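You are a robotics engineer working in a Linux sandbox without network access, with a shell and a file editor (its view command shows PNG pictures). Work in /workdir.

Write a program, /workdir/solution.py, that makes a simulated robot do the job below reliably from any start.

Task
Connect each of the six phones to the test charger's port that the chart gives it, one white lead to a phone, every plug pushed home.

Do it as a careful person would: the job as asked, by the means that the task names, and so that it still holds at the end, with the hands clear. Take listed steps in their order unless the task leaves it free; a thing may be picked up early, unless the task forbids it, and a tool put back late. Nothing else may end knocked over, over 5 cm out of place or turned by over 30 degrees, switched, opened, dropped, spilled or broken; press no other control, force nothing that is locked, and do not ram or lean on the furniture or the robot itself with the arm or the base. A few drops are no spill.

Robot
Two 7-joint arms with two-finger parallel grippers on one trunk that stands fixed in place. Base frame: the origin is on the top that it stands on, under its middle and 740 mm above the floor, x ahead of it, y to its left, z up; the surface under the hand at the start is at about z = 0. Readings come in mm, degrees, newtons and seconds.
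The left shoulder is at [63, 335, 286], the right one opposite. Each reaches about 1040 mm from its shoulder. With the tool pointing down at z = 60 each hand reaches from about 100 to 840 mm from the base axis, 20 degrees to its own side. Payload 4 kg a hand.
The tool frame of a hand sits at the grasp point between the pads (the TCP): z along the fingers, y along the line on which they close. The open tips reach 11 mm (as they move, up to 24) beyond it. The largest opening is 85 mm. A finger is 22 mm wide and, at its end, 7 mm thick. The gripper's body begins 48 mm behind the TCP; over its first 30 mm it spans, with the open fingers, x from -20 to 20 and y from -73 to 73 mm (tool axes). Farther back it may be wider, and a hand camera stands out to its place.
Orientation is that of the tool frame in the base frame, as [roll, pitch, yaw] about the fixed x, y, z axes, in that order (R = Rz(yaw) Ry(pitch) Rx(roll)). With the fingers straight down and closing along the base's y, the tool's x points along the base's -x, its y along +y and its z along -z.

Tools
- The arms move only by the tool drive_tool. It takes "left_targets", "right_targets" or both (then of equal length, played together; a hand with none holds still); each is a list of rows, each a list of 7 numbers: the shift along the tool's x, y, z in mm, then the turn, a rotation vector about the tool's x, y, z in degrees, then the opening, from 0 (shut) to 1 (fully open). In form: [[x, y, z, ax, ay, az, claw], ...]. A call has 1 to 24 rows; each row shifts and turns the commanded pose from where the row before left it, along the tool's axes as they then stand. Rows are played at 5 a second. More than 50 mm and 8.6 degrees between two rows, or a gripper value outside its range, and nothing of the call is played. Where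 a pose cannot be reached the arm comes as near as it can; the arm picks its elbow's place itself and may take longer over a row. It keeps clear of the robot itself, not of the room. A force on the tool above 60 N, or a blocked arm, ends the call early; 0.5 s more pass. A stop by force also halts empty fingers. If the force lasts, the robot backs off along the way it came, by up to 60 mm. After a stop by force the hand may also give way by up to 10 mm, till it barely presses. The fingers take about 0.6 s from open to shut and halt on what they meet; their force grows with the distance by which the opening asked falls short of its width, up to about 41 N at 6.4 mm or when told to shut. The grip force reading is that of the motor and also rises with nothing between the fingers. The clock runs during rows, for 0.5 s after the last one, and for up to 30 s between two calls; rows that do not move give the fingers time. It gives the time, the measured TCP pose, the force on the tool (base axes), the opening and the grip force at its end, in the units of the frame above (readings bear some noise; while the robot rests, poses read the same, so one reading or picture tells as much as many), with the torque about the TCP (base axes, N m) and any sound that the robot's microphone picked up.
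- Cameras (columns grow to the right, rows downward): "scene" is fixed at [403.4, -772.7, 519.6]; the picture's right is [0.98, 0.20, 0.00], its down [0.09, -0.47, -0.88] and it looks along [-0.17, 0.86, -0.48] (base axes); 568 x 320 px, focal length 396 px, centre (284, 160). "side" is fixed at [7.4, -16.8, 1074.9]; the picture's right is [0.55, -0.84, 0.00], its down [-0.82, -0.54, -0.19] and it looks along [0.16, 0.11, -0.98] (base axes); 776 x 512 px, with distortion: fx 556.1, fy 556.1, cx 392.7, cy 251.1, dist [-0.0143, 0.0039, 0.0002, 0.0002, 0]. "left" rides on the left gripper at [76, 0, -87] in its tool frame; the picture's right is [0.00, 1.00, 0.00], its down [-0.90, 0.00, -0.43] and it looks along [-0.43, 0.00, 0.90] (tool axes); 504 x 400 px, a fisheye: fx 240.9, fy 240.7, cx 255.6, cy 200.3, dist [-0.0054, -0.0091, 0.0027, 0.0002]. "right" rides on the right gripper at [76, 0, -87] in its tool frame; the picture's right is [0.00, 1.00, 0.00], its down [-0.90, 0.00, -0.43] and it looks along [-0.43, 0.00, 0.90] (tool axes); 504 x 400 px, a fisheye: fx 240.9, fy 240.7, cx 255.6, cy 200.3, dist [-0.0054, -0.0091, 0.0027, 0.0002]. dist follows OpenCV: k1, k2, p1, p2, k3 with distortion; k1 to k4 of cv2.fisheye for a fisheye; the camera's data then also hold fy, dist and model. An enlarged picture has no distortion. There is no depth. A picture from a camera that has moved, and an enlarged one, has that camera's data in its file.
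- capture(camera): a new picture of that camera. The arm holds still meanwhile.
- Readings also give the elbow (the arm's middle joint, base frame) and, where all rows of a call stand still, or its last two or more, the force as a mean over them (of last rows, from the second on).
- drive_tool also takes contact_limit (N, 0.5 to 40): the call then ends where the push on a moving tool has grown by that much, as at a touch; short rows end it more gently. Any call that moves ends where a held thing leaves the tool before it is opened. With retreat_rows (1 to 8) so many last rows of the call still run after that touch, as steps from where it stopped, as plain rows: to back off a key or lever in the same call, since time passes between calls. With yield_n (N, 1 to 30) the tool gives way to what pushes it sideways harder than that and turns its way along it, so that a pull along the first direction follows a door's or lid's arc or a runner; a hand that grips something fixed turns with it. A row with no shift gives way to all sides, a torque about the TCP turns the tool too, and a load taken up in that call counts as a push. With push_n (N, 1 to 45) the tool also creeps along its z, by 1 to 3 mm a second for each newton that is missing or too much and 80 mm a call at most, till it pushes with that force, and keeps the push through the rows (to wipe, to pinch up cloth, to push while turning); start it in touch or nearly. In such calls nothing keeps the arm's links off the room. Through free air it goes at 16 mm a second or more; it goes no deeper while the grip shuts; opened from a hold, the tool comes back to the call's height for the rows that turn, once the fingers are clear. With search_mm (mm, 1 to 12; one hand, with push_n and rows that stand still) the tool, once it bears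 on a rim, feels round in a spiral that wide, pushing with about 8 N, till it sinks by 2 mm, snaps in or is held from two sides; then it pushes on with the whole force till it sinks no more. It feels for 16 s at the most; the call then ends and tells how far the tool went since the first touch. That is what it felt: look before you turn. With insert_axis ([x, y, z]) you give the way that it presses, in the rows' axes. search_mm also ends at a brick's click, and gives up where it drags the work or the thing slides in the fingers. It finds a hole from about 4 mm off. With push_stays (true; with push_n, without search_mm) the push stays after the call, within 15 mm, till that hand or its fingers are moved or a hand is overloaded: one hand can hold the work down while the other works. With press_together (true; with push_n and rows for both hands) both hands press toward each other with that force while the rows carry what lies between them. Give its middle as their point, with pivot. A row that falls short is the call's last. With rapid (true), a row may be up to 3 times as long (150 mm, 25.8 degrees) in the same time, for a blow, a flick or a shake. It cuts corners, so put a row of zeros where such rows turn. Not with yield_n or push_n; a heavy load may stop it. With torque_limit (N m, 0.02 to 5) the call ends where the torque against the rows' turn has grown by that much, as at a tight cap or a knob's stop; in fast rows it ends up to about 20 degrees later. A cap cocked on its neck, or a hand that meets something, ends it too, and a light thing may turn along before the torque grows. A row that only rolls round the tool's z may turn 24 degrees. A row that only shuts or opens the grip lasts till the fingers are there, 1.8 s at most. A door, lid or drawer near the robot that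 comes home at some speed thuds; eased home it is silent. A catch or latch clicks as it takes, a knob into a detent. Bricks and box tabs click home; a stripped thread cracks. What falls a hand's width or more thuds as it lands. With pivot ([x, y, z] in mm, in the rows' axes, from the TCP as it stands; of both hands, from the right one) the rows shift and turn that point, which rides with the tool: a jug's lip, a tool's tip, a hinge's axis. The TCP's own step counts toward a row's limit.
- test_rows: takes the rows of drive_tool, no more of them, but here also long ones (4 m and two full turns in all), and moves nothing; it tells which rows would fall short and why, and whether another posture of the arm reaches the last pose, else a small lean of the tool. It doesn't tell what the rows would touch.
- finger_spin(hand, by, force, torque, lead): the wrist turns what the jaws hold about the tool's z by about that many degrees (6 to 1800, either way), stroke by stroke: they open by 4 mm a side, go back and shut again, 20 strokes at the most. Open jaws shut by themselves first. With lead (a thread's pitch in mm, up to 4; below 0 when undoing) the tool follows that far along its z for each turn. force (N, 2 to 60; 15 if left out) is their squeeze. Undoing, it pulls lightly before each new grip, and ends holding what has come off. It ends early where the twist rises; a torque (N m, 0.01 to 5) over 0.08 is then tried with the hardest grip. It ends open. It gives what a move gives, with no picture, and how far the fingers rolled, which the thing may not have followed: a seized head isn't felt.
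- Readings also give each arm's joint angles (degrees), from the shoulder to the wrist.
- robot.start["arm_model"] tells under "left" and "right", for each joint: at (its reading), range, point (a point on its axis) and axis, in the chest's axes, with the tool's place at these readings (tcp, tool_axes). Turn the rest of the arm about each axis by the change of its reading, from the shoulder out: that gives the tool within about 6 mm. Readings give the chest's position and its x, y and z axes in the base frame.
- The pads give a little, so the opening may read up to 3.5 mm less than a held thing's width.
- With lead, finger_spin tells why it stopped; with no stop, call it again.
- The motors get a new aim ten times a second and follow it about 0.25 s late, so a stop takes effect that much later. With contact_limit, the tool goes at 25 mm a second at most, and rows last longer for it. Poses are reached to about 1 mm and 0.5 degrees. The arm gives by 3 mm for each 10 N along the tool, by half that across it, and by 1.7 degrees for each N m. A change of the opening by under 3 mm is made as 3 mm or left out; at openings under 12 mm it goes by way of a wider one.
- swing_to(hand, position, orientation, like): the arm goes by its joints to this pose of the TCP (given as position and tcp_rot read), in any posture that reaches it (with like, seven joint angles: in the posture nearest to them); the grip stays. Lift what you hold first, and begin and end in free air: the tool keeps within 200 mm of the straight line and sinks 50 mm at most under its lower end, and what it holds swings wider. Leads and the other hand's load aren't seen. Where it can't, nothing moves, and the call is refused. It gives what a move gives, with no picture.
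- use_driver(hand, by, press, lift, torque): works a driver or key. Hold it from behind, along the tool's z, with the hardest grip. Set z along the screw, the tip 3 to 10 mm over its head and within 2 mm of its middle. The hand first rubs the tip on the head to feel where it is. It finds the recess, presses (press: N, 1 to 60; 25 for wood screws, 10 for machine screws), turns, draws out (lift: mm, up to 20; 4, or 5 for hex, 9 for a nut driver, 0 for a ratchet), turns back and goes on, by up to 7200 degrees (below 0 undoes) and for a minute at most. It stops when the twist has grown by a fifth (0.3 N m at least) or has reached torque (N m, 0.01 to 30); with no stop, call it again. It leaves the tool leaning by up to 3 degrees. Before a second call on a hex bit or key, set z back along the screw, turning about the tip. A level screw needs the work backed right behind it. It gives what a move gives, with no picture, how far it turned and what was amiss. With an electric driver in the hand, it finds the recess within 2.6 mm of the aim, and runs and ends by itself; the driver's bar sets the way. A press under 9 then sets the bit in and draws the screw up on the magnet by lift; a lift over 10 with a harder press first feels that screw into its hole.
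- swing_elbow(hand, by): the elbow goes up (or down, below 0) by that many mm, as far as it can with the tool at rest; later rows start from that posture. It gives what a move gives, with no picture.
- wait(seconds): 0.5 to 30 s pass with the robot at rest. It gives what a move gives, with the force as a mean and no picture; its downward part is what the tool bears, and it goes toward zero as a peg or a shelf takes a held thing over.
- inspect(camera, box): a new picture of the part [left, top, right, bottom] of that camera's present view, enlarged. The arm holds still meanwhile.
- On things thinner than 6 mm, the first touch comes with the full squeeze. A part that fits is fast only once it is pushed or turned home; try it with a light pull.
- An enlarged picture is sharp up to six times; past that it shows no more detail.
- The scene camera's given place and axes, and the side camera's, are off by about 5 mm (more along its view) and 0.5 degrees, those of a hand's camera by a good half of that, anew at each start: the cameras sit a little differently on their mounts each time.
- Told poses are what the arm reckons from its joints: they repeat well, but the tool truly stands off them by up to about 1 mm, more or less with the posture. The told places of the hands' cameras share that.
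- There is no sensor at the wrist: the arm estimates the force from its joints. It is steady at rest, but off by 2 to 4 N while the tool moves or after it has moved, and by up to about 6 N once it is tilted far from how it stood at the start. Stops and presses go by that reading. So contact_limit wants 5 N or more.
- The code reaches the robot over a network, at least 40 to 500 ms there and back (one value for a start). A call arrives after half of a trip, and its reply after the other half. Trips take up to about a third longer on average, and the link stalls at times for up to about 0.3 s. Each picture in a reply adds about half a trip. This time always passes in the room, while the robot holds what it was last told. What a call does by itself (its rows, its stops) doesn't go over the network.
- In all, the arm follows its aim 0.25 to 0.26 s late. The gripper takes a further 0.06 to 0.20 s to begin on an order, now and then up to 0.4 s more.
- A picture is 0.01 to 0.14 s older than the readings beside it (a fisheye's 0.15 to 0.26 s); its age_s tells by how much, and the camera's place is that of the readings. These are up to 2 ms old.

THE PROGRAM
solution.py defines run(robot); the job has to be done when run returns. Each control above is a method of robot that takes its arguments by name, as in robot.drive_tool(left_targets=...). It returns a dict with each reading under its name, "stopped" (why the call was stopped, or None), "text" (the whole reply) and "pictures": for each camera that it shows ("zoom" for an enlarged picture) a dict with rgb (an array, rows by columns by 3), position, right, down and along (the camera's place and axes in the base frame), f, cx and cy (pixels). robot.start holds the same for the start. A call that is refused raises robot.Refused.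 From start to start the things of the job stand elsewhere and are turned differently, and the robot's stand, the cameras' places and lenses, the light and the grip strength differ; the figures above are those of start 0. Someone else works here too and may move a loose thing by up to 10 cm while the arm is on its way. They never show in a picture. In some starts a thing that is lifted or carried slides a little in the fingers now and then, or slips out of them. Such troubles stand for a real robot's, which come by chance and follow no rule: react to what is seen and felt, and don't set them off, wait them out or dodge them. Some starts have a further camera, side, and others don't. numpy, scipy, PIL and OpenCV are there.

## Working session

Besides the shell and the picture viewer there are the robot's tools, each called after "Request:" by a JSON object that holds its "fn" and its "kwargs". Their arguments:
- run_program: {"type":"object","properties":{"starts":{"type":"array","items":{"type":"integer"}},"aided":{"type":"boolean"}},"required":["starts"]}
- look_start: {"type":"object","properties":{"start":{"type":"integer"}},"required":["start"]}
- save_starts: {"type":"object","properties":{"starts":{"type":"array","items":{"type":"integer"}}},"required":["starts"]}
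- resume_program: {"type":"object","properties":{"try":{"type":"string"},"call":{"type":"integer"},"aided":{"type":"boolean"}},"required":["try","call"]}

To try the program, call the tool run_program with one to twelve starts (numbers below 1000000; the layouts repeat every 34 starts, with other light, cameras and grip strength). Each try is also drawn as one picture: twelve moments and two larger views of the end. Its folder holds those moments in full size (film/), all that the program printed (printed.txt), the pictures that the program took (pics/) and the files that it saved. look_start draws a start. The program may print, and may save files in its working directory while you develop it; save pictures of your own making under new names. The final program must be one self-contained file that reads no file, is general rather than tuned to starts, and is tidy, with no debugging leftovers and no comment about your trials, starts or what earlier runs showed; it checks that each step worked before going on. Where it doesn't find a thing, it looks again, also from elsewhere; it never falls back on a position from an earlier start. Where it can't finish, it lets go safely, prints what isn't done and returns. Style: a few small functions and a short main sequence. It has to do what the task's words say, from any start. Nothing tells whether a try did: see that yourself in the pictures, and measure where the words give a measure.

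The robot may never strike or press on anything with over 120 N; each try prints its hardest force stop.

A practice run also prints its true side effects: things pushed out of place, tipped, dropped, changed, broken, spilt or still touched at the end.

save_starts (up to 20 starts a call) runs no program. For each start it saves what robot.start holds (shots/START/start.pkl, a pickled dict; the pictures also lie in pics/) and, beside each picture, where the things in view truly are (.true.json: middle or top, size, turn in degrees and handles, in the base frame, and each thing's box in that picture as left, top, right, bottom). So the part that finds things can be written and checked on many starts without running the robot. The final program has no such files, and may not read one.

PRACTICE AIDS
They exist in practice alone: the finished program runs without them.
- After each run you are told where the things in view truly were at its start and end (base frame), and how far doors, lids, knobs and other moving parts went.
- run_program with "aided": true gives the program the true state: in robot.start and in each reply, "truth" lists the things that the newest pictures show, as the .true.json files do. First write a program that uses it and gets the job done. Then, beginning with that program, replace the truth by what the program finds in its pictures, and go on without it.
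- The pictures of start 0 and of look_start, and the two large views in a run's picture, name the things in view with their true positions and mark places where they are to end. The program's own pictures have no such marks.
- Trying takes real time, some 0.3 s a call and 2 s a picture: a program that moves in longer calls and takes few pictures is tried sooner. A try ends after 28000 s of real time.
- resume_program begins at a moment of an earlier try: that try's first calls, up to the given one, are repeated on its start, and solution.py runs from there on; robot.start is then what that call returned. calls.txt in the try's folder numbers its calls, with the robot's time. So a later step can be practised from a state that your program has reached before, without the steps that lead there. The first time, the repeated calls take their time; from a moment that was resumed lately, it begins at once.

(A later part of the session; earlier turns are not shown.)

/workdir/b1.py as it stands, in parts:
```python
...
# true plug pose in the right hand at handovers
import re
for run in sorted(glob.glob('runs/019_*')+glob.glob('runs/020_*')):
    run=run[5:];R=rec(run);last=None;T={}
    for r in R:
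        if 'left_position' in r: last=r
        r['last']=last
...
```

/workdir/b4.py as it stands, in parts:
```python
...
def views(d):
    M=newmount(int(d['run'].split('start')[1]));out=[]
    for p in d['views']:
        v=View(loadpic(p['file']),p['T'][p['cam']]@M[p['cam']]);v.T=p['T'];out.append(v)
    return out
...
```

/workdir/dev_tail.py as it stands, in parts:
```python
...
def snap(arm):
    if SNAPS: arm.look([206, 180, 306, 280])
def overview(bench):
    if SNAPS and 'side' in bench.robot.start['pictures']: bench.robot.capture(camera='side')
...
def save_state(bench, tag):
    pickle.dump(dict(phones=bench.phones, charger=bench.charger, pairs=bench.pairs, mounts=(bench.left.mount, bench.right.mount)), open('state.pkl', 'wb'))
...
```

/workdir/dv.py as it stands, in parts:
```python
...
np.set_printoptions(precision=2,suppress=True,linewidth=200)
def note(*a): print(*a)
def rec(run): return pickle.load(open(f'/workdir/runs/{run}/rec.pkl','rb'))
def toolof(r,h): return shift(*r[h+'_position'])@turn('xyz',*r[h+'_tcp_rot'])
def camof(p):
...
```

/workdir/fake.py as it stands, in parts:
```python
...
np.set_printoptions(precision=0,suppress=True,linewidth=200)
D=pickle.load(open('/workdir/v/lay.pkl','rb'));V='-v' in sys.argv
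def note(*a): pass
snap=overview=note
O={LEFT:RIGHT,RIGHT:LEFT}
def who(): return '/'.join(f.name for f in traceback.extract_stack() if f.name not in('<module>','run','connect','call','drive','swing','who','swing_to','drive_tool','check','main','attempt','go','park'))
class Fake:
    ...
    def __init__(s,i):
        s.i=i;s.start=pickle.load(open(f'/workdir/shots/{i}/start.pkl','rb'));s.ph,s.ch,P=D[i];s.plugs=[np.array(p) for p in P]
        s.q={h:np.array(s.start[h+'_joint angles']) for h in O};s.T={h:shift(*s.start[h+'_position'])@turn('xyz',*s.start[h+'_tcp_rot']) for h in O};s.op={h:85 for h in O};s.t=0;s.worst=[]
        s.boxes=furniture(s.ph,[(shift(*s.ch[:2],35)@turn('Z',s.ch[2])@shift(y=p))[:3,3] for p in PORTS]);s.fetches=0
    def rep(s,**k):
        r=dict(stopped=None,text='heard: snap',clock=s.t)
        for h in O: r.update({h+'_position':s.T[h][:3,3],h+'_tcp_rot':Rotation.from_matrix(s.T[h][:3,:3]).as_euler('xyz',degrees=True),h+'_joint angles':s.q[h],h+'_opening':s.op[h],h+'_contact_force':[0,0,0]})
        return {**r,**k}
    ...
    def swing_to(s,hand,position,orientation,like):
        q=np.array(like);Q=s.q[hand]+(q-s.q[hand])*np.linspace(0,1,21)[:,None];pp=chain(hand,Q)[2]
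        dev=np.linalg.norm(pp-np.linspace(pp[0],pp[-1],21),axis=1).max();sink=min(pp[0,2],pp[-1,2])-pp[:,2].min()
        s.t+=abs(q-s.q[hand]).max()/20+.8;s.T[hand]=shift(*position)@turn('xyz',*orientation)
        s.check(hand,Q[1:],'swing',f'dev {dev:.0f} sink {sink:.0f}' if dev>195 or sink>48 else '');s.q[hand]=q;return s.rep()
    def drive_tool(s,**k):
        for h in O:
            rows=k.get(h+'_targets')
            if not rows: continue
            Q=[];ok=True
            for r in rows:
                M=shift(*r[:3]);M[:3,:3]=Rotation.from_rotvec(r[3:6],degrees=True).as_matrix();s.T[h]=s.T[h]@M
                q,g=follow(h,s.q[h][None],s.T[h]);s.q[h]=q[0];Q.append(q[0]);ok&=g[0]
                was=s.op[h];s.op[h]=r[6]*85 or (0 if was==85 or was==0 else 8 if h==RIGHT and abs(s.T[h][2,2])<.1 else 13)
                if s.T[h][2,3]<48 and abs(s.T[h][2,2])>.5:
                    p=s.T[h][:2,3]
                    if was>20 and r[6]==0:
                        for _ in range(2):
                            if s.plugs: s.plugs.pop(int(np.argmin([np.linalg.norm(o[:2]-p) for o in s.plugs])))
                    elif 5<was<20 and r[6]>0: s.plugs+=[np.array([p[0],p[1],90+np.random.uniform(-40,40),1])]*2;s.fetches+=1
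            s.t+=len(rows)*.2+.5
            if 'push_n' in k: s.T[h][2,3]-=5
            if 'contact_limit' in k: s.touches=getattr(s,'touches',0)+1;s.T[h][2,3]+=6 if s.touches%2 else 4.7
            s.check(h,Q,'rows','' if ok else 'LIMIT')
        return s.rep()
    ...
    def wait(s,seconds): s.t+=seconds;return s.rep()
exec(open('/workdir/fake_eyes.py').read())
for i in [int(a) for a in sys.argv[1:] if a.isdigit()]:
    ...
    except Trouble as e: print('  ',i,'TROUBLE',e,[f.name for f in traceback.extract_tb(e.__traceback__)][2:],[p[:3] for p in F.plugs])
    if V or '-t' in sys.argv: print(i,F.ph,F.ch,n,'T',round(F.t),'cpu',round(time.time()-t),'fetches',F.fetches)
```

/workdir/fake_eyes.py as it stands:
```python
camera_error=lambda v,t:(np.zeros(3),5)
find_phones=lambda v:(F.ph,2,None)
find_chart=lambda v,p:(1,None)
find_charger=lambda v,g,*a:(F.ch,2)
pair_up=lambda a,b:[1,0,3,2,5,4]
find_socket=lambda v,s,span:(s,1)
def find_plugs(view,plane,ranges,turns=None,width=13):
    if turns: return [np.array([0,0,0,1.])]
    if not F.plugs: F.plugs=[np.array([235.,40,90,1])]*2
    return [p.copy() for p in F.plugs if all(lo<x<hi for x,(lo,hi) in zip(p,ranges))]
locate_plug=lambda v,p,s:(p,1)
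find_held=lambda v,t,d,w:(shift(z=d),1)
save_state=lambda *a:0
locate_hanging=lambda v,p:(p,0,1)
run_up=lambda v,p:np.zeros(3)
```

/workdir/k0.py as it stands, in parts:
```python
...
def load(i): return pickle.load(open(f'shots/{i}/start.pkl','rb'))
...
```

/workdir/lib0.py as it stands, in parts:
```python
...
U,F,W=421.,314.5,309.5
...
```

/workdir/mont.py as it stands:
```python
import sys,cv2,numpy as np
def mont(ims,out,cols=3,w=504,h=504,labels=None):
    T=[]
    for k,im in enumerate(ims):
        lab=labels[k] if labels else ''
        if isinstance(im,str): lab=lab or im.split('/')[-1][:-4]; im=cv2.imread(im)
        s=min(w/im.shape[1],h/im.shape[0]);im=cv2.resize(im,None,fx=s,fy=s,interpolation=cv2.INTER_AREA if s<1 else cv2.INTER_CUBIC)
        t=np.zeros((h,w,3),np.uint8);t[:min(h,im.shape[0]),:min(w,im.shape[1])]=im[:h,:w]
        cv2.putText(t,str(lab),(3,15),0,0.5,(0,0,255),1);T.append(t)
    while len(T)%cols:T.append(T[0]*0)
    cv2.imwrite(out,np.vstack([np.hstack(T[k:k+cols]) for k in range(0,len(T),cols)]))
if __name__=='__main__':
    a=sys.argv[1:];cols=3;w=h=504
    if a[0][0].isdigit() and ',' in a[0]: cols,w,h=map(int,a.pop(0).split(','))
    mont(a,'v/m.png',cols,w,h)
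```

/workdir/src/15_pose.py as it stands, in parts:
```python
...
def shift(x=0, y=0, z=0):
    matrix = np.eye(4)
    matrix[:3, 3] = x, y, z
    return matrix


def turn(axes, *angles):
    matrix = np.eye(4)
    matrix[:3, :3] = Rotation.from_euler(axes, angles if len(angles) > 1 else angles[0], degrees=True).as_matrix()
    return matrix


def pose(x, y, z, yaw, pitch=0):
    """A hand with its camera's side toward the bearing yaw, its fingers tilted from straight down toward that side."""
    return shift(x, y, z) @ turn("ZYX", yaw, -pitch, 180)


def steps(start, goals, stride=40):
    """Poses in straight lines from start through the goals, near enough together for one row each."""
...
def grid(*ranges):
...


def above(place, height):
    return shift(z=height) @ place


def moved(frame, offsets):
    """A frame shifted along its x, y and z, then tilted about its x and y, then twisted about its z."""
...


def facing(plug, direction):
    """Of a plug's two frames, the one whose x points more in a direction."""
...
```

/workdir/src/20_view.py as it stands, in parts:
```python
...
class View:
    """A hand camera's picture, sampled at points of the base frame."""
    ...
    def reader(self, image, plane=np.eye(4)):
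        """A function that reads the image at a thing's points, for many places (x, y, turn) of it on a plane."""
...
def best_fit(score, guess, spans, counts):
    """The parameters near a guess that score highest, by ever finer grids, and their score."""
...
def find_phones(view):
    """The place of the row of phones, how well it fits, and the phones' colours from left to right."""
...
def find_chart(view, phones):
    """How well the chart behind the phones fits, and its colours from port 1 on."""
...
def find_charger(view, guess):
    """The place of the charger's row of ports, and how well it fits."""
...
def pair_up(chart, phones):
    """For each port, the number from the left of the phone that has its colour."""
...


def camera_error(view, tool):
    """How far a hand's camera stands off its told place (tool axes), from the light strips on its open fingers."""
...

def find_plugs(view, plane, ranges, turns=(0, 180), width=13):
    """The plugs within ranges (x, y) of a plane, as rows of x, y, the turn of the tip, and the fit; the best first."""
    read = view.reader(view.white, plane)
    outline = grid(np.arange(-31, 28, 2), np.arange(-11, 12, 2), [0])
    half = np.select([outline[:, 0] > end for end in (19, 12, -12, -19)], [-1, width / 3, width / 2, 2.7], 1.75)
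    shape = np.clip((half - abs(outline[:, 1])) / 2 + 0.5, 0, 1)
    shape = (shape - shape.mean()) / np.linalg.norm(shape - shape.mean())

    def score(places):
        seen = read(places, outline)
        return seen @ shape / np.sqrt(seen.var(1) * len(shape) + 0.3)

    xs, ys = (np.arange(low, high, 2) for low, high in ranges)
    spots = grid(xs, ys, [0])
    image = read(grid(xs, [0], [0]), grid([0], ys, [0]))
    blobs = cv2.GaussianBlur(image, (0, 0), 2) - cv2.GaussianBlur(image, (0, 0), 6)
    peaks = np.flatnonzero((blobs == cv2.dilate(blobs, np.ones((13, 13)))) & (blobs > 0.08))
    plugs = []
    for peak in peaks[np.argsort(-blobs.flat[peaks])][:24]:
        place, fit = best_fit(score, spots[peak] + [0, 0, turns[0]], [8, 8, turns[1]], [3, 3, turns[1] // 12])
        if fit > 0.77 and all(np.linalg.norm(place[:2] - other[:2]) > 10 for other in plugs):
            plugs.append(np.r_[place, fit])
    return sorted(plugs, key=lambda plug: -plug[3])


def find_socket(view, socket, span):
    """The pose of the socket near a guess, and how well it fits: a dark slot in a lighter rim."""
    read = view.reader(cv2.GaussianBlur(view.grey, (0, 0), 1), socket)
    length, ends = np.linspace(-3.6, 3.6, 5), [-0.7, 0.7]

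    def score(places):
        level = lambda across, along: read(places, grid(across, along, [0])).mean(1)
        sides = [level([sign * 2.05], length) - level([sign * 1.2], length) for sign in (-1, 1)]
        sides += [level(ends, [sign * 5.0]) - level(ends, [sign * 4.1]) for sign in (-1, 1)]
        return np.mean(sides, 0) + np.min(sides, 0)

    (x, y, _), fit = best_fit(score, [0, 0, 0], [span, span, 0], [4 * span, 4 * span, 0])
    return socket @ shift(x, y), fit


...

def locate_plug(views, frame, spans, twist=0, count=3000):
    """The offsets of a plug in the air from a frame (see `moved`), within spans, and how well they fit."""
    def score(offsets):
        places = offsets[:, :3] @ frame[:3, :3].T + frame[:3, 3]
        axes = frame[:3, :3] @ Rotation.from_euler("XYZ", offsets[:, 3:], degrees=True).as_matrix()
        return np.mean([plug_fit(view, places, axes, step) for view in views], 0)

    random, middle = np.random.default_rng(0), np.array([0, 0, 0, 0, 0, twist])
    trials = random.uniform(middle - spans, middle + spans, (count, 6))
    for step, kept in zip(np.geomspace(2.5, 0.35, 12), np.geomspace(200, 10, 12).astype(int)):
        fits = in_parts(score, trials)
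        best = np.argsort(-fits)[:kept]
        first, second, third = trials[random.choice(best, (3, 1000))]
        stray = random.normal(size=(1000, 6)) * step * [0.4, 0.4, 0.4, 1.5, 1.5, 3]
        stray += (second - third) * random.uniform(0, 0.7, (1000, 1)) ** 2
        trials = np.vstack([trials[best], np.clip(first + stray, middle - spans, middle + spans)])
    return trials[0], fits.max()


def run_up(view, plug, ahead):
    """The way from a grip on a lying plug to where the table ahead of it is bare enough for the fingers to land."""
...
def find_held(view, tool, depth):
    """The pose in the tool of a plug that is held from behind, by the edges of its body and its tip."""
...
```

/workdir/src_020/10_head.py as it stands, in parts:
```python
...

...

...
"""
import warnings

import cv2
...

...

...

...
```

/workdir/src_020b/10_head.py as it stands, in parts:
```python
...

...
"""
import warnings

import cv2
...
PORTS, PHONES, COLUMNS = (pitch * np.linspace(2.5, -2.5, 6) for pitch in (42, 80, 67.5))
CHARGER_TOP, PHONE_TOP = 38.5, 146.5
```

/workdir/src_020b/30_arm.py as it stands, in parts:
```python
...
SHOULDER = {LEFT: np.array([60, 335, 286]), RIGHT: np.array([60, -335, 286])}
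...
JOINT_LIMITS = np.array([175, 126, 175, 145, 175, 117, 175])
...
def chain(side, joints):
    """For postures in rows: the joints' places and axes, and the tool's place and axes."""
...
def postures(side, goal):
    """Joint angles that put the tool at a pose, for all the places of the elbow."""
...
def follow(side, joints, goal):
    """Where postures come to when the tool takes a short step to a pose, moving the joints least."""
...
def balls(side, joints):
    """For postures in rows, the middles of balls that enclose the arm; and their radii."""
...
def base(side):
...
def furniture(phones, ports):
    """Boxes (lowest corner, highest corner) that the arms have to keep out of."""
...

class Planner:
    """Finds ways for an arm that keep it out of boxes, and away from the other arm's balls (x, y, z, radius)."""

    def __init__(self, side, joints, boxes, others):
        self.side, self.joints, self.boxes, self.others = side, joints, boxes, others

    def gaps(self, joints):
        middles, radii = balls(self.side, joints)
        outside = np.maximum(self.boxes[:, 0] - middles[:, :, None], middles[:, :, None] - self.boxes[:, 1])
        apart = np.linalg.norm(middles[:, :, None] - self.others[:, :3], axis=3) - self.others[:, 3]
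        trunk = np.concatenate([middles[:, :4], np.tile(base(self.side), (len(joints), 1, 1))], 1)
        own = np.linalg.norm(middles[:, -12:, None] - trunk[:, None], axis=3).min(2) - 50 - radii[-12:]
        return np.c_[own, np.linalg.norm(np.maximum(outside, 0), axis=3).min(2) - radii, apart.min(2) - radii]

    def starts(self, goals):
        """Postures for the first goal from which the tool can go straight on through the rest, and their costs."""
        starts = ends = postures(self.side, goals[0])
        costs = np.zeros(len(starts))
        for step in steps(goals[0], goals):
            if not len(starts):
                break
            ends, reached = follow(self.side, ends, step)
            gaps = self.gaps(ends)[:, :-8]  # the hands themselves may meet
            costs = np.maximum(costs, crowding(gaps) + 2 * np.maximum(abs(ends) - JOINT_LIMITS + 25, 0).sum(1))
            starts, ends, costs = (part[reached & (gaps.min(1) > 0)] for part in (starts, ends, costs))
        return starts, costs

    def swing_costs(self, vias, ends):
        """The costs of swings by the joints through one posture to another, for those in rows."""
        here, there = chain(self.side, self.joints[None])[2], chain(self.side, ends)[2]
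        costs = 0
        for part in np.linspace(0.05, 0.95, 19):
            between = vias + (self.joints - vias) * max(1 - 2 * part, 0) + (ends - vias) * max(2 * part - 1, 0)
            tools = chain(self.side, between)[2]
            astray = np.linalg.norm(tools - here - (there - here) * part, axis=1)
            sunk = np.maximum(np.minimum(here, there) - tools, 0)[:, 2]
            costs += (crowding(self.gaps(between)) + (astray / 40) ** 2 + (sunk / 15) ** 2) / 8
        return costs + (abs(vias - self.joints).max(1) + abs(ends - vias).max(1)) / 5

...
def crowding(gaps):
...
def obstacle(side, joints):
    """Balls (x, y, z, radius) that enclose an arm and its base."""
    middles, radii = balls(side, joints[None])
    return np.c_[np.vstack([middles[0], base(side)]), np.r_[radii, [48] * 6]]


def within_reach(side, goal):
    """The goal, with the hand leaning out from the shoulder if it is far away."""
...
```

```bash
cd /workdir && python3 - <<'E'
s=open('src/30_arm.py').read()
a=s.index('class Planner:'); b=s.index('    def swing_costs(')
s=s[:a]+'''class Planner:
    """Finds ways for an arm that keep it out of boxes, and away from the other arm's balls (x, y, z, radius)."""

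    def __init__(self, side, joints, boxes, others, farthest):
        self.side, self.joints, self.boxes, self.others, self.farthest = side, joints, boxes, others, farthest

    def gaps(self, joints):
        middles, radii = balls(self.side, joints)
        outside = np.maximum(self.boxes[:, 0] - middles[:, :, None], middles[:, :, None] - self.boxes[:, 1])
        apart = np.linalg.norm(middles[:, :, None] - self.others[:, :3], axis=3) - self.others[:, 3]
        trunk = np.concatenate([middles[:, :4], np.tile(base(self.side), (len(joints), 1, 1))], 1)
        own = np.linalg.norm(middles[:, -12:, None] - trunk[:, None], axis=3).min(2) - 50 - radii[-12:]
        return np.c_[own, np.linalg.norm(np.maximum(outside, 0), axis=3).min(2) - radii, apart.min(2) - radii]

    def starts(self, goals, starts=None):
        """Postures for the first goal from which the tool can go straight on through the rest, and their costs."""
        starts = ends = postures(self.side, goals[0]) if starts is None else starts
        costs = np.zeros(len(starts))
        for step in steps(goals[0], goals):
            if not len(starts):
                break
            ends, reached = follow(self.side, ends, step)
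            gaps = self.gaps(ends)[:, :-8]  # the hands themselves may meet
            costs = np.maximum(costs, crowding(gaps) + 2 * np.maximum(abs(ends) - JOINT_LIMITS + 25, 0).sum(1))
            starts, ends, costs = (part[reached & (gaps.min(1) > 0)] for part in (starts, ends, costs))
        return starts, costs

'''+s[b:]
s=s.replace('''            costs += (crowding(self.gaps(between)) + (astray / 40) ** 2 + (sunk / 15) ** 2) / 8
''','''            beyond = np.maximum(tools[:, 0] - self.farthest, 0)
            costs += (crowding(self.gaps(between)) + (astray / 40) ** 2 + (sunk / 15) ** 2 + (beyond / 8) ** 2) / 8
''')
s=s.replace('''    return np.c_[np.vstack([middles[0], base(side)]), np.r_[radii, [48] * 6]]''','''    return np.c_[np.vstack([base(side), middles[0]]), np.r_[[48] * 6, radii]]''').replace('''enclose an arm and its base."""''','''enclose an arm: six for its base, then the rest."""''')
open('src/30_arm.py','w').write(s)
E
cat > src/40_robot.py <<'E'


# ---------------------------------------------------------------- the robot

PARKED = {LEFT: pose(520, 335, 520, 0, 45), RIGHT: pose(420, -335, 420, 0, 20)}
LANE = 265  # the x of the free strip before the charger, where the hands meet
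WIDE, THICK, TIP = 13, 8, 7  # a plug's body, and the length of its tip
AJAR = 0.4  # an opening that leaves some room on either side of a plug


class Trouble(Exception):
    """A step did not work."""


class Bench:
    """The robot, its newest readings, and what it has found and done on the bench."""

    def __init__(self, robot):
        self.robot, self.readings = robot, robot.start
        self.left, self.right = Arm(self, LEFT), Arm(self, RIGHT)
        self.phones = np.array([400, max(self.left.tool[1, 3] - 380, 0), 0])  # as near as the walls can be
        self.charger = self.pairs = None
        self.plugged = [0] * 6  # for each port, how many plugs of its lead are home
        self.missed = []  # where the fingers have failed to get a plug
        self.sounds = []  # a plug goes home with a snap, and comes out with a pop

    def call(self, control, may_stop=False, **arguments):
        reply = getattr(self.robot, control)(**arguments)
        self.sounds += re.findall(r"\b(snap|pop)\b", reply["text"].partition("heard:")[2])
        if "left_position" in reply:
            self.readings = reply
        if reply["stopped"] and not may_stop:
            raise Trouble(reply["stopped"])
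        return reply

    def port(self, number):
        x, y, yaw = self.charger
        return shift(x, y, CHARGER_TOP) @ turn("Z", yaw) @ shift(y=PORTS[number])

    def phone(self, port):
        x, y, yaw = self.phones
        return shift(x, y, PHONE_TOP) @ turn("Z", yaw) @ shift(y=PHONES[self.pairs[port]])

    def boxes(self):
        ports = [] if self.charger is None else [self.port(number)[:3, 3] for number in range(6)]
        return furniture(self.phones, ports)


class Arm:
    """An arm with its hand and camera."""

    def __init__(self, bench, side):
        self.bench, self.side, self.claw = bench, side, 1.0
        self.grip = np.eye(4)  # the pose in the tool of the plug that it holds
        camera = np.eye(4)
        camera[:3] = np.column_stack([bench.readings["pictures"][side][key] for key in ("right", "down", "along", "position")])
        self.mount = np.linalg.solve(self.tool, camera)

    def read(self, name):
        return np.array(self.bench.readings[f"{self.side}_{name}"])

    @property
    def other(self):
        return self.bench.left if self.side == RIGHT else self.bench.right

    @property
    def tool(self):
        return shift(*self.read("position")) @ turn("xyz", *self.read("tcp_rot"))

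    @property
    def holds(self):
        return self.claw == 0 and THICK - 1.5 < self.read("opening") < WIDE + 4

    def drive(self, *goals, stride=40, **options):
        """Goes through the goals in straight lines."""
        path = steps(self.tool, goals, stride)
        moves = [np.linalg.solve(start, end) for start, end in zip([self.tool] + path, path)]
        rows = [[*move[:3, 3].tolist(), *Rotation.from_matrix(move[:3, :3]).as_rotvec(degrees=True).tolist(), self.claw]
                for move in moves]
        for first in range(0, len(rows), 24):
            self.bench.call("drive_tool", **{f"{self.side}_targets": rows[first:first + 24]}, **options)

    def set_claw(self, claw):
        if claw != self.claw:
            self.claw = claw
            self.drive(self.tool, self.tool)

    def planner(self, alone=False):
        """A planner for the arm; a lead that hangs from its hand is kept away from the phones."""
        others = obstacle(self.other.side, self.other.read("joint angles"))[:6 if alone else None]
        return Planner(self.side, self.read("joint angles"), self.bench.boxes(), others, LANE + 35 if self.holds else np.inf)

    def can_drive(self, *goals):
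        return len(self.planner().starts([self.tool, *goals], self.read("joint angles")[None])[0]) > 0

    def go(self, *goals):
        """Goes to the first goal, in a posture from which the rest can be reached in straight lines."""
        if len(steps(self.tool, goals[:1], 15)) <= 6 and self.can_drive(*goals):
            return self.drive(goals[0])
        for rank in range(5):
            route = self.planner().route(goals, rank)
            if not route:
                break
            _, _, places, axes = chain(self.side, np.array(route))
            places[-1], axes[-1] = goals[0][:3, 3], goals[0][:3, :3]
            try:
                for place, angles, joints in zip(places, Rotation.from_matrix(axes).as_euler("xyz", degrees=True), route):
                    self.bench.call("swing_to", hand=self.side, position=place.tolist(), orientation=angles.tolist(),
                                    like=joints.tolist())
                return
            except self.bench.robot.Refused:
                continue
        raise Trouble(f"the {self.side} arm has no way to {goals[0][:3, 3].round()}")

    def park(self):
        if not np.allclose(self.tool, PARKED[self.side], atol=5):
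            self.go(PARKED[self.side])

    def grasp(self, *widths):
        """Shuts the fingers on a plug, across one of these widths if any are given; else opens them and backs off."""
        self.set_claw(0)
        note("closed", self.side, self.read("opening"))
        if not self.holds or widths and not any(-1.1 < self.read("opening") - width < 0.7 for width in widths):
            self.let_go(60)
            raise Trouble(f"the {self.side} hand did not get the plug")

    def let_go(self, back):
        self.set_claw(AJAR)
        self.drive(self.tool @ shift(z=-back))

    def look(self, box=None):
        reply = self.bench.call("inspect", camera=self.side, box=box) if box else self.bench.call("capture", camera=self.side)
        return View(reply["pictures"]["zoom" if box else self.side], self.tool @ self.mount)
E
cat > src/50_job.py <<'E'


# ---------------------------------------------------------------- finding the way about

def calibrate(arm):
    """Corrects the place of a hand's camera, by a look at its open fingers."""
    error, fit = camera_error(arm.look([136, 140, 376, 380]), arm.tool)
    note("calibrate", arm.side, error, fit)
    if fit > 3:
        arm.mount = shift(*error) @ arm.mount


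def survey(bench):
    """Finds the phones, the charger, and which phone the chart gives each port."""
    bench.left.park()
    y = 100
    for other in (100, 0, 200, 250, 50):
        bench.right.go(pose(330, y, 300, 180, -42))
        view = bench.right.look()
        phones, phones_fit, colours = find_phones(view)
        chart_fit, chart = find_chart(view, phones)
        charger, charger_fit = find_charger(view, phones - [100, 0, 0])
        note("survey", phones, phones_fit, chart_fit, charger, charger_fit)
        middle = min(phones[1], 250)
        if abs(middle - y) < 60 and phones_fit > 1.3 and chart_fit > 0.6 and charger_fit > 1.1:
            bench.phones, bench.charger, bench.pairs = phones, charger, pair_up(chart, colours)
            return
        y = middle if abs(middle - y) >= 60 else other
    raise Trouble("the phones, the chart and the charger were not all found")


def alike(plug, other, distance, angle):
    return np.linalg.norm(plug[:2] - other[:2]) < distance and abs((plug[2] - other[2] + 180) % 360 - 180) < angle


def loose_plugs(bench, view, reach):
    """The plugs on the table near the middle of a view."""
    x, y = view.position[:2]
    return find_plugs(view, (max(x - reach, 20), min(x + reach, bench.phones[0] + 30)), (y - reach, y + reach))


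def misses(bench, plug):
    return sum(np.linalg.norm(plug[:2] - missed) < 15 for missed in bench.missed)


def search(bench):
    """The plugs on the table, from three looks; or from more, if these show none that is yet to be tried."""
    left, right, y, plugs = bench.left, bench.right, bench.phones[1], []
    for count, (arm, spot) in enumerate([
            (left, pose(280, y + 190, 260, 0)), (right, pose(230, min(y + 190, 260), 220, 90)),
            (right, pose(230, y - 190, 220, -90)), (right, pose(260, min(y, 200), 260, 0)),
            (right, pose(330, -150, 260, -90, 10)), (left, pose(300, y + 130, 260, -90, -25))]):
        if count >= 3 and any(not misses(bench, plug) for plug in plugs):
            break
        arm.other.park()
        arm.set_claw(1)
        arm.go(spot)
        plugs += [new for new in loose_plugs(bench, arm.look(), 300) if not any(alike(new, old, 12, 25) for old in plugs)]
    note("plugs", count, [plug.round() for plug in plugs])
    return plugs


# ---------------------------------------------------------------- taking a lead from the table

# A style of grip: what speaks against it; how far ahead of the plug's middle it lies; how the hand is turned and tilted.
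Style = namedtuple("Style", "penalty side ahead flip tilt skew", defaults=(0, 0, 0))
LIFTING = [Style(0, RIGHT, 14), Style(250, LEFT, -12), Style(250, LEFT, -12, 180)]
DRAGGING = [Style(900 + 3 * abs(tilt) + 2 * abs(skew), side, 0, flip, tilt, skew)
            for side in (LEFT, RIGHT) for flip, tilt, skew in grid([0, 180], [0, 20, -20, 35, -35], [0, 35, -35])]


def penalty(bench, plug, plugs):
    """What speaks against taking a lead by this plug now.

    Leads beside the charger come first, since finished cords will lie over them.  And a finished cord bows to the
    left, away from the free sockets, if the phone gets the plug that lay to the left of its twin.
    """
    cost = 400 * misses(bench, plug) + 150
    for side in (-1, 1):
        twin = np.r_[plug[:2] + 42 * side * turn("Z", plug[2])[:2, 1], plug[2]]
        if any(alike(twin, other, 8, 12) for other in plugs):
            x, y, _ = (plug + twin) / 2 - bench.charger
            return cost - 150 * (side < 0) - (x > -70) * (1000 if y > 0 else 600)
    return cost


def pick_path(plug, style):
    """Down to a plug and up again; a lead that is lifted goes on till it hangs clear of the table."""
    grip = (shift(*plug[:2]) @ pose(0, 0, 0, plug[2] + 180) @ shift(-style.ahead)
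            @ turn("ZY", style.flip + style.skew, style.tilt) @ shift(11 * np.sign(style.tilt), 0, -24.3))
    inward = np.clip([LANE, SHOULDER[style.side][1] * 0.4 + 115] - grip[:2, 3], -120, 120)
    path = [above(grip, 60), grip, above(grip, 100), within_reach(style.side, shift(*inward, 380) @ grip)]
    return path if style in LIFTING else path[:3]


def cheapest(bench, plugs, penalties, styles):
    """The plug and the style with the lowest penalties, counting also how little room they leave the arm."""
    planners = {arm.side: arm.planner(alone=True) for arm in (bench.left, bench.right)}
    ways = [(cost + style.penalty, plug, style) for plug, cost in zip(plugs, penalties) for style in styles]
    best, lowest = None, np.inf
    for cost, plug, style in sorted(ways, key=lambda way: way[0]):
        if cost < lowest:
            cost += min(planners[style.side].starts(pick_path(plug, style))[1], default=np.inf)
            best, lowest = ((plug, style), cost) if cost < lowest else (best, lowest)
    return best


def pick(arm, plug, style):
    """Takes hold of a plug and returns where it lay.  The fingers land where the table is bare, and slide up to it."""
    arm.bench.missed.append(plug[:2])
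    arm.other.park()
    arm.set_claw(AJAR)
    arm.go(*pick_path(plug, style))
    view = arm.look()
    near = [other for other in loose_plugs(arm.bench, view, 150) if alike(other, plug, 15, 25)]
    note("pick", plug, near, tuple(style), *([run_up(view, near[0], style.ahead)] if near else []))
    if not near:
        raise Trouble("the plug is no longer there")
    landing = grip = pick_path(near[0], style)[1]
    if style in LIFTING:
        arm.claw, landing = 0.26, shift(*run_up(view, near[0], style.ahead)) @ grip
    arm.drive(above(landing, 15))
    arm.drive(landing, grip, stride=8)
    arm.grasp(WIDE, THICK)
    arm.grip = np.linalg.solve(grip, shift(*near[0][:2], 4) @ turn("ZYZ", near[0][2], 90, 180))
    arm.bench.missed.pop()
    return near[0]


def drag(arm, plug):
    """Pulls a held plug over the table to where it can be lifted, and lets go."""
    ways = [way for way in grid(range(-150, 151, 50), range(-150, 151, 50), [0])
            if way.any() and plug[0] + way[0] < arm.bench.charger[0] - 70
            and arm.can_drive(shift(*way) @ arm.tool, above(shift(*way) @ arm.tool, 100))]
    best = cheapest(arm.bench, [plug + way for way in ways], [np.linalg.norm(way) / 4 for way in ways], LIFTING)
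    note("drag", best)
    if best:
        down = shift(*best[0] - plug) @ arm.tool
        arm.drive(above(arm.tool, 8), above(down, 8), above(down, 1), stride=20)
    else:
        arm.bench.missed.append(plug[:2])
    arm.set_claw(AJAR)
    arm.drive(above(arm.tool, 100))


def take_lead(bench, port, tries):
    """Leaves a lead hanging from a hand by one plug, or at least brings one within reach."""
    plugs = search(bench)
    best = cheapest(bench, plugs, [penalty(bench, plug, plugs) for plug in plugs], LIFTING + DRAGGING)
    if not best:
        raise Trouble("no lead was found within reach")
    plug, style = best
    arm = bench.left if style.side == LEFT else bench.right
    plug = pick(arm, plug, style)
    if style in LIFTING:
        arm.drive(*pick_path(plug, style)[2:])
    else:
        drag(arm, plug)


# ---------------------------------------------------------------- from hand to hand

ACROSS = shift(14, 0, 17) @ turn("YZ", -90, 180)  # a plug in the right hand, which holds it across its front
BEHIND = 23  # how far behind a plug's middle the left hand takes it
SEATED = 12  # how high a plug's middle stands over its socket when it is home
FINGERS = [196, 160, 316, 280]  # the part of a hand camera's picture that shows what lies between the fingers
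GIVING = pose(LANE, 160, 455, 90, 60) @ shift(-14, 0, -20)  # where the right hand offers a lead's first plug
FIRST_SIDE, SECOND_SIDE = (1, -1, 0), (-1, 1, 0)  # where the left hand best has its camera as it takes each plug


def seated(socket, yaw):
    """The pose in which the left hand has a plug home in a socket."""
    return socket @ pose(0, 0, SEATED + BEHIND, yaw)


def catch_spot(bench, port):
    """Where a lead's second plug hangs to be caught, and waits while the first is plugged in."""
    return shift(LANE, min(bench.phone(port)[1, 3], bench.port(port)[1, 3]) - 40, 125) @ pose(0, 0, 0, 0)


def catching(plug):
    """The right hand's pose on a hanging plug; it comes from the right."""
    return plug @ turn("Z", -90) @ np.linalg.inv(ACROSS)


def hanging(bench, port, yaw):
    """The left hand's pose in which its lead hangs down to be caught."""
    return within_reach(LEFT, catch_spot(bench, port) @ turn("Z", -yaw) @ shift(40, 0, -345))


def overlap(hand, plug):
    """How far a hand's fingertips reach beyond a plug's middle, toward its tip."""
    return (grid([-11, 11], [-14, 14], [24], [1]) @ np.linalg.solve(plug, hand).T)[:, 2].max()


def askew(arm):
    """Whether the left hand holds its plug too badly to push it home."""
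    x, _, depth = arm.grip[:3, 3]
    return abs(x) > 4.5 or depth > BEHIND + 5 or abs(arm.grip[0, 2]) > 0.18 or abs(arm.read("opening") - WIDE) > 0.9


def take_over(bench, side, *then):
    """The left hand takes the right hand's plug from behind, across its width; the cord slips in between its fingers."""
    def approach(offsets):
        offsets = np.maximum(offsets, [-99, -99, -99, -99, -8, -180])  # the cameras must not meet
        hand = facing(moved(frame, offsets), side) @ shift(z=-BEHIND)
        hand = hand @ shift(z=min(2 - overlap(hand, frame), 0))
        path = [hand @ shift(x, 0, z) for x, z in ((25, -70), (25, -20), (12, -6), (0, 0))]
        left.go(path[0], hand, *then)
        return path

    left, right = bench.left, bench.right
    frame, opening = right.tool @ ACROSS, right.read("opening")
    twist, doubt = 90 * (opening < THICK + 2.5), 55 * (opening > WIDE + 0.7)
    left.set_claw(AJAR)
    approach([0, 0, 0, 0, 0, twist])
    offsets, fit = locate_plug([left.look(FINGERS), right.look(FINGERS)], frame, (11, 1.5, 12, 2, 40, doubt), twist)
    note("held by right", opening, offsets, fit)
    if fit < 0.45:
        offsets = [0, 0, 0, 0, 0, twist]
    left.drive(*approach(offsets)[1:], stride=20)
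    left.grasp()
    plug = np.linalg.solve(left.tool, moved(frame, offsets))
    left.grip = shift(plug[0, 3], 0, plug[2, 3]) @ turn("Y", np.degrees(np.arcsin(plug[0, 2])))
    right.set_claw(AJAR)


def pass_first_plug(bench, port, tries):
    if not np.allclose(bench.right.tool, GIVING, atol=10):
        bench.left.park()
        bench.right.go(GIVING, GIVING @ shift(z=-90))
    take_over(bench, FIRST_SIDE)
    bench.right.let_go(90)


def pass_second_plug(bench, port, tries):
    home = seated(bench.port(port), 180)
    take_over(bench, SECOND_SIDE, above(home, 70), home)
    bench.right.let_go(180)


def pass_back(bench, port, tries):
    """The right hand takes the left hand's plug crosswise, so that it can hand it over straight."""
    left, right = bench.left, bench.right
    if right.holds:
        left.drive(shift(-60, 0, 60) @ seated(bench.phone(port), 0), hanging(bench, port, 0))
        right.let_go(180)
    if bench.plugged[port]:
        take, side = catching(catch_spot(bench, port)), SECOND_SIDE
    elif abs(left.grip[0, 2]) > 0.9:
        take, side = pose(LANE, 115, 400, 90, 90) @ turn("Z", -90), (0, 0, 1)
    else:
        take, side = GIVING, FIRST_SIDE
    plug = facing(take @ ACROSS @ turn("Z", 90), side)
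    hold = plug @ np.linalg.inv(left.grip)
    if bench.plugged[port]:
        left.drive(above(seated(bench.port(port), 180), 70), hold)
    else:
        right.park()
        left.go(hold, hold @ shift(z=-70))
    take = take @ shift(-np.clip(overlap(hold, plug) + 1, 0, 5))
    right.set_claw(AJAR)
    right.go(take @ shift(z=-110), take)
    right.drive(take @ shift(z=-40), take, stride=20)
    right.grasp()
    left.let_go(70)


def catch_second_plug(bench, port, tries):
    """Lets the lead hang from the left hand, and takes its lower plug with the right."""
    left, right, spot = bench.left, bench.right, catch_spot(bench, port)
    home, grip = seated(bench.phone(port), 0), catching(spot)
    looks = [grip @ shift(45, 60, -60), grip @ shift(10, 0, -55)]
    right.go(pose(LANE + 60, min(spot[1, 3], 160) - 200, 260, 90, 90), *looks, grip, grip @ shift(z=-180))
    left.go(hanging(bench, port, (0, 60, -60)[tries % 3]), shift(-60, 0, 60) @ home, above(home, 30), home)
    right.claw, views = 1, []
    for look, settling in zip(looks, (4, 0.5)):
        right.drive(look)
        bench.call("wait", seconds=settling)
        views.append(right.look([156, 120, 356, 320]))
    offsets, fit = locate_plug(views, spot, (22, 35, 18, 15, 15, 90), count=20000)
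    if fit < 0.6 or abs(offsets[3:5]).max() > 14:
        offsets, fit = locate_plug(views, spot, (35, 45, 40, 70, 70, 90), count=150000)
    note("hanging at", offsets, fit)
    if fit < 0.5:
        right.drive(looks[1] @ shift(z=-60))
        raise Trouble("the hanging plug was not seen")
    upright = catching(moved(spot, [*offsets[:3], 0, 0, 0]))
    grip = catching(moved(spot, [*offsets[:3], *np.clip(offsets[3:5], [-35, -45], [8, 45]), 0]))
    if not right.can_drive(grip @ shift(z=-45), grip, upright):
        grip = upright
    right.claw = AJAR
    right.drive(grip @ shift(z=-45), grip, stride=20)
    right.grasp()
    right.drive(upright)


# ---------------------------------------------------------------- plugging in

NUDGES = [(0, 0), (1.3, 0.4), (-1.3, -0.4), (0, 0), (0, 0.7), (0, -0.7)]  # from one try to the next


def touch(arm, home):
    """Lowers the plug till it bears on something; returns how high over home the hand then is."""
    arm.drive(above(home, TIP - 6), contact_limit=6, may_stop=True)
    return arm.tool[2, 3] - home[2, 3]


def aim(arm, socket, yaw):
    """The pose that puts the held plug home, from a look at both, and a touch beside the socket for the plug's length."""
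    def home(depth, y=0):
        arm.grip = find_held(view, tool, depth)
        if askew(arm):
            raise Trouble("the plug sits askew in the fingers")
        return socket @ pose(0, y, SEATED, yaw) @ np.linalg.inv(arm.grip)

    arm.drive(above(seated(socket, yaw), 30))
    view, tool = arm.look([214, 178, 298, 262]), arm.tool
    seen, fit = find_socket(view, socket, 12)
    note("socket", seen[:3, 3], fit)
    socket = seen if fit > 0.6 else socket
    beside = home(arm.grip[2, 3], -15)
    arm.drive(above(beside, TIP + 8))
    there = home(arm.grip[2, 3] + touch(arm, beside) - TIP)
    arm.drive(above(arm.tool, 2), shift(*12 * socket[:3, 1]) @ above(there, TIP + 2), stride=10)  # brushes cords aside
    if fit <= 0.6:
        raise Trouble("the socket was not seen")
    return there


def push_home(arm, home):
    """Sets the plug on its socket and pushes ever harder till it snaps in; less hard if its tip is not in the mouth."""
    snaps = arm.bench.sounds.count("snap")
    arm.drive(above(home, TIP + 2), stride=10)
    arm.drive(above(home, TIP + 2))
    touch(arm, home)
    note("touch", (np.linalg.inv(home) @ arm.tool)[:3, 3])
    for force in (14, 20, 26, 32, 38):
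        if force > 26 and arm.tool[2, 3] - home[2, 3] > TIP - 1.8:
            break
        arm.drive(*[arm.tool] * 4, push_n=force, may_stop=True)
        note("pushed", force, (np.linalg.inv(home) @ arm.tool)[:3, 3])
        if arm.bench.sounds.count("snap") > snaps:
            return
    snap(arm)
    raise Trouble("the plug did not go home")


def plug_in(bench, port, socket, yaw, tries):
    """Pushes the left hand's plug home, and lets go of it."""
    left = bench.left
    try:
        home = shift(*NUDGES[tries % len(NUDGES)]) @ aim(left, socket, yaw)
        push_home(left, home)
    except Trouble:
        left.drive(above(left.tool, 25))
        raise
    bench.plugged[port] += 1
    left.set_claw(AJAR)
    left.drive(above(home, 30), within_reach(LEFT, above(home, 120)))


def plug_phone(bench, port, tries):
    bench.left.drive(shift(-60, 0, 60) @ seated(bench.phone(port), 0))
    plug_in(bench, port, bench.phone(port), 0, tries)


def plug_charger(bench, port, tries):
    left = bench.left
    left.drive(above(seated(bench.port(port), 180), 70))
    charger, fit = find_charger(left.look(), bench.charger)
    note("charger", charger, fit)
    if fit > 1.2 and not alike(charger, bench.charger, 12, 5):
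        bench.charger = charger
        left.drive(above(seated(bench.port(port), 180), 70))
    plug_in(bench, port, bench.port(port), 180, tries)
    overview(bench)


# ---------------------------------------------------------------- the job

def next_step(bench, port, history):
    """The step that follows from what the hands hold."""
    left, right, plugged = bench.left.holds, bench.right.holds, bench.plugged[port]
    if left:
        step = plug_charger if plugged else plug_phone if right else catch_second_plug
        return pass_back if askew(bench.left) or history[-3:] == [step] * 3 else step
    if right:
        return pass_second_plug if plugged else pass_first_plug
    if plugged:
        raise Trouble("the second plug was lost")
    return take_lead


def recover(bench):
    """After a failed step: opens the empty hands, and backs them off the table and the other hand."""
    bench.call("wait", seconds=1)
    for arm in (bench.left, bench.right):
        if not arm.holds:
            arm.set_claw(AJAR)
            if min(arm.tool[2, 3], np.linalg.norm(arm.tool[:3, 3] - arm.other.tool[:3, 3])) < 60:
                arm.let_go(70)


def connect(bench, port):
    history = []
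    while bench.plugged[port] < 2:
        if len(history) == 30:
            raise Trouble("too many steps failed")
        step = next_step(bench, port, history)
        note("---", port + 1, step.__name__)
        try:
            step(bench, port, history.count(step))
        except (Trouble, bench.robot.Refused) as trouble:
            print(f"Port {port + 1}: {trouble}")
            note("TROUBLE", port + 1, step.__name__, trouble)
            recover(bench)
        history.append(step)


def clear(arm):
    """Puts down what a hand still holds, and takes the hand away."""
    with suppress(Trouble, arm.bench.robot.Refused):
        if arm.holds:
            x, y, z = arm.tool[:3, 3]
            down = shift(LANE - x, 0, 70 - z) @ arm.tool
            arm.drive(*[goal for goal in (above(down, z - 70), down) if arm.can_drive(goal)])
            arm.set_claw(AJAR)
            arm.drive(above(arm.tool, 100))
        arm.park()


def run(robot):
    bench = Bench(robot)
    try:
        calibrate(bench.left)
        calibrate(bench.right)
        survey(bench)
        note(save_state(bench, 0))
        for port in sorted(range(6), key=lambda port: -catch_spot(bench, port)[1, 3]):
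            connect(bench, port)
    except (Trouble, robot.Refused) as trouble:
        print(f"Giving up: {trouble}")
        note("GIVING UP", trouble)
    clear(bench.left)
    clear(bench.right)
    unfinished = [port + 1 for port in range(6) if bench.plugged[port] < 2]
    print(f"Not connected: ports {unfinished}" if unfinished else "All twelve plugs snapped home.")
    if "pop" in bench.sounds:
        print("A plug was heard to come out again, and has not been put back.")
    note("FINISHED", bench.plugged, bench.sounds.count("pop"))
E
python3 - <<'E'
s=open('/workdir/src/10_head.py').read()
s=s.replace('import warnings\n','import re\nimport warnings\nfrom collections import namedtuple\nfrom contextlib import suppress\n')
open('/workdir/src/10_head.py','w').write(s)
s=open('/workdir/src/20_view.py').read()
a=s.index('def find_plugs(');b=s.index('def find_socket(')
s=s[:a]+'''def find_plugs(view, *ranges):
    """The plugs on the table within ranges of x and y, as rows of x, y and the turn of the tip; the clearest first."""
    read = view.reader(view.white, shift(z=4))
    outline = grid(np.arange(-31, 28, 2), np.arange(-11, 12, 2), [0])
    half = np.select([outline[:, 0] > end for end in (19, 12, -12, -19)], [-1, 4.33, 6.5, 2.7], 1.75)
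    shape = np.clip((half - abs(outline[:, 1])) / 2 + 0.5, 0, 1)
    shape = (shape - shape.mean()) / np.linalg.norm(shape - shape.mean())

    def score(places):
        seen = read(places, outline)
        return seen @ shape / np.sqrt(seen.var(1) * len(shape) + 0.3)

    xs, ys = (np.arange(low, high, 2) for low, high in ranges)
    image = read(grid(xs, [0], [0]), grid([0], ys, [0]))
    blobs = cv2.GaussianBlur(image, (0, 0), 2) - cv2.GaussianBlur(image, (0, 0), 6)
    peaks = np.flatnonzero((blobs == cv2.dilate(blobs, np.ones((13, 13)))) & (blobs > 0.08))
    spots = grid(xs, ys, [0])[peaks[np.argsort(-blobs.flat[peaks])][:24]]
    plugs = []
    for place, fit in sorted((best_fit(score, spot, [8, 8, 180], [3, 3, 15]) for spot in spots), key=lambda found: -found[1]):
        if fit > 0.77 and all(np.linalg.norm(place[:2] - other[:2]) > 10 for other in plugs):
            plugs.append(place)
    return plugs


'''+s[b:]
s=s.replace('twist=0, count=3000','twist=0, count=8000')
open('/workdir/src/20_view.py','w').write(s)
E
python3 - <<'E'
import pickle
R=pickle.load(open('/workdir/runs/020_start1/rec.pkl','rb'))
r=next(r for r in R if 'snap' in r['text']);print(r['text'][-900:])
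E
```

```text
clock: 139.1
left_position: [469.2, 214.8, 181.8]
left_tcp_rot: [180.0, 3.4, -0.4]
left_contact_force: [-0.4, 2.6, 11.8]
left_mean force: [-0.31, 2.27, 9.3]
left_ft_torque: [-0.06, 0.05, -0.1]
left_opening: 12.7
left_grasp_force: 41.6
left_joint angles: [2.4, 27.0, -18.2, 97.7, 8.2, 60.0, -22.8]
left_elbow: [249.0, 327.9, 661.9]
right_position: [255.7, 165.0, 108.0]
right_tcp_rot: [98.9, -89.8, 171.2]
right_contact_force: [-0.4, 4.4, -1.0]
right_mean force: [-0.52, 4.44, -0.98]
right_ft_torque: [-0.18, -0.13, 0.14]
right_opening: 7.5
right_grasp_force: 42.0
right_joint angles: [24.1, 79.8, -21.6, 129.8, 55.5, -86.8, 35.4]
right_elbow: [440.0, -167.0, 362.1]
left joints allow a turn about the tool's z of: [250.0, -220.0]
chest position: [0.2, -0.0, 285.7]
chest axes: [[1.0, 0.0, 0.0002], [0.0, 1.0, 0.0001], [-0.0002, -0.0001, 1.0]]
head pan, tilt: [7.0, 64.9]
heard: snap
```

```bash
cd /workdir && sed -i 's/return plug @ turn("Z", -90) @ np.linalg.inv(ACROSS)/return plug @ turn("Z", 90) @ np.linalg.inv(ACROSS)/' src/50_job.py && python3 - <<'E'
s=open('fake.py').read()
s=s.replace("def note(*a): pass","def note(*a):\n    if a and a[0] in('TROUBLE','GIVING UP','drag'): print('  ',F.i,*a)\n    if a and a[0]=='pick': F.styles.append(a[3][1][0]+('' if a[3][2] else 'D'))")
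s=s.replace("'go','park'))","'go','park','set_claw','let_go'))")
s=s.replace("s.fetches=0","s.fetches=0;s.styles=[];s.held=None;s.n=0")
a=s.index("                was=s.op[h]");b=s.index("            s.t+=len(rows)")
s=s[:a]+'''                was=s.op[h];low=s.T[h][2,3]<48 and abs(s.T[h][2,2])>.5;p=s.T[h][:2,3]
                if r[6]==0 and was>17:
                    s.n+=1;s.op[h]=13 if h==LEFT or low else (8,13,14.6)[s.n//2%3 if MIX and 'catch' in who() else 0]
                    if low:
                        s.held=s.plugs.pop(int(np.argmin([np.linalg.norm(o[:2]-p) for o in s.plugs])));s.at=p.copy()
                        s.twin=s.plugs.pop(int(np.argmin([abs(np.linalg.norm(o[:2]-s.held[:2])-42)+abs(o[2]-s.held[2]) for o in s.plugs])))
                elif r[6]>0:
                    s.op[h]=r[6]*85
                    if was<17 and low: s.plugs+=[s.held+[*(p-s.at),0],s.twin];s.fetches+=1
'''+s[b:]
s=s.replace("[np.array(p) for p in P]","[np.array(p[:3]) for p in P]").replace("text='heard: snap'","text=''").replace("        return s.rep()\n    def capture","        return s.rep(text='heard: snap' if 'push_n' in k else '')\n    def capture")
s=s.replace("V='-v' in sys.argv","V='-v' in sys.argv;MIX='-m' in sys.argv").replace("'fetches',F.fetches)","*F.styles)")
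s=s.replace("s.T[h][2,3]+=6 if s.touches%2 else 4.7","s.T[h][2,3]+=6 if 'aim' in who() else 4.7")
open('fake.py','w').write(s)
open('fake_eyes.py','w').write('''camera_error=lambda v,t:(np.zeros(3),5)
find_phones=lambda v:(F.ph,2,None)
find_chart=lambda v,p:(1,None)
find_charger=lambda v,g,*a:(F.ch,2)
pair_up=lambda a,b:[1,0,3,2,5,4]
find_socket=lambda v,s,span:(s,1)
find_plugs=lambda view,*ranges:[p.copy() for p in F.plugs if all(lo<x<hi for x,(lo,hi) in zip(p,ranges))]
RND=np.random.default_rng(1)
def locate_plug(v,f,s,twist=0,count=0):
    if not MIX: return np.array([0,0,0,0,0,twist]),1
    if s[5]==90: return RND.uniform(-1,1,6)*[15,25,12,30,30,90],1
    return RND.uniform(-1,1,6)*[5,0,3,0,10,0]+[0,0,0,0,0,twist+(RND.choice([-32,32]) if s[5] else 0)],1
find_held=lambda v,t,d:shift(z=d)@turn('Y',RND.choice([-18,18]) if MIX and RND.random()<.1 else 0)
save_state=lambda *a:0
run_up=lambda v,p,a:np.zeros(3)
_print=print
def print(*a,**k):
    if not str(a[0]).startswith(('Port ','All twelve','Giving')) and 'askew' not in str(a[-1]): _print(*a,**k,flush=True)
''')
E
export OMP_NUM_THREADS=1 OPENBLAS_NUM_THREADS=1; python3 -c "
exec(open('dv.py').read())
print(np.allclose(catching(pose(1,2,3,0)),pose(1,2,3,90,90)@shift(-14,0,-17)))"; (python3 fake.py 0 3 -t > v/f1.txt 2>&1 &  python3 fake.py 10 11 -t > v/f2.txt 2>&1; wait); cut -c1-200 v/f1.txt v/f2.txt
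```

```text
True
Traceback (most recent call last):
  File "/workdir/fake.py", line 63, in <module>
    try: run(F)
         ~~~^^^
  File "<string>", line 1061, in run
  File "<string>", line 632, in calibrate
  File "<string>", line 624, in look
  File "<string>", line 521, in call
KeyError: 'text'
Traceback (most recent call last):
  File "/workdir/fake.py", line 63, in <module>
    try: run(F)
         ~~~^^^
  File "<string>", line 1061, in run
  File "<string>", line 632, in calibrate
  File "<string>", line 624, in look
  File "<string>", line 521, in call
KeyError: 'text'
```

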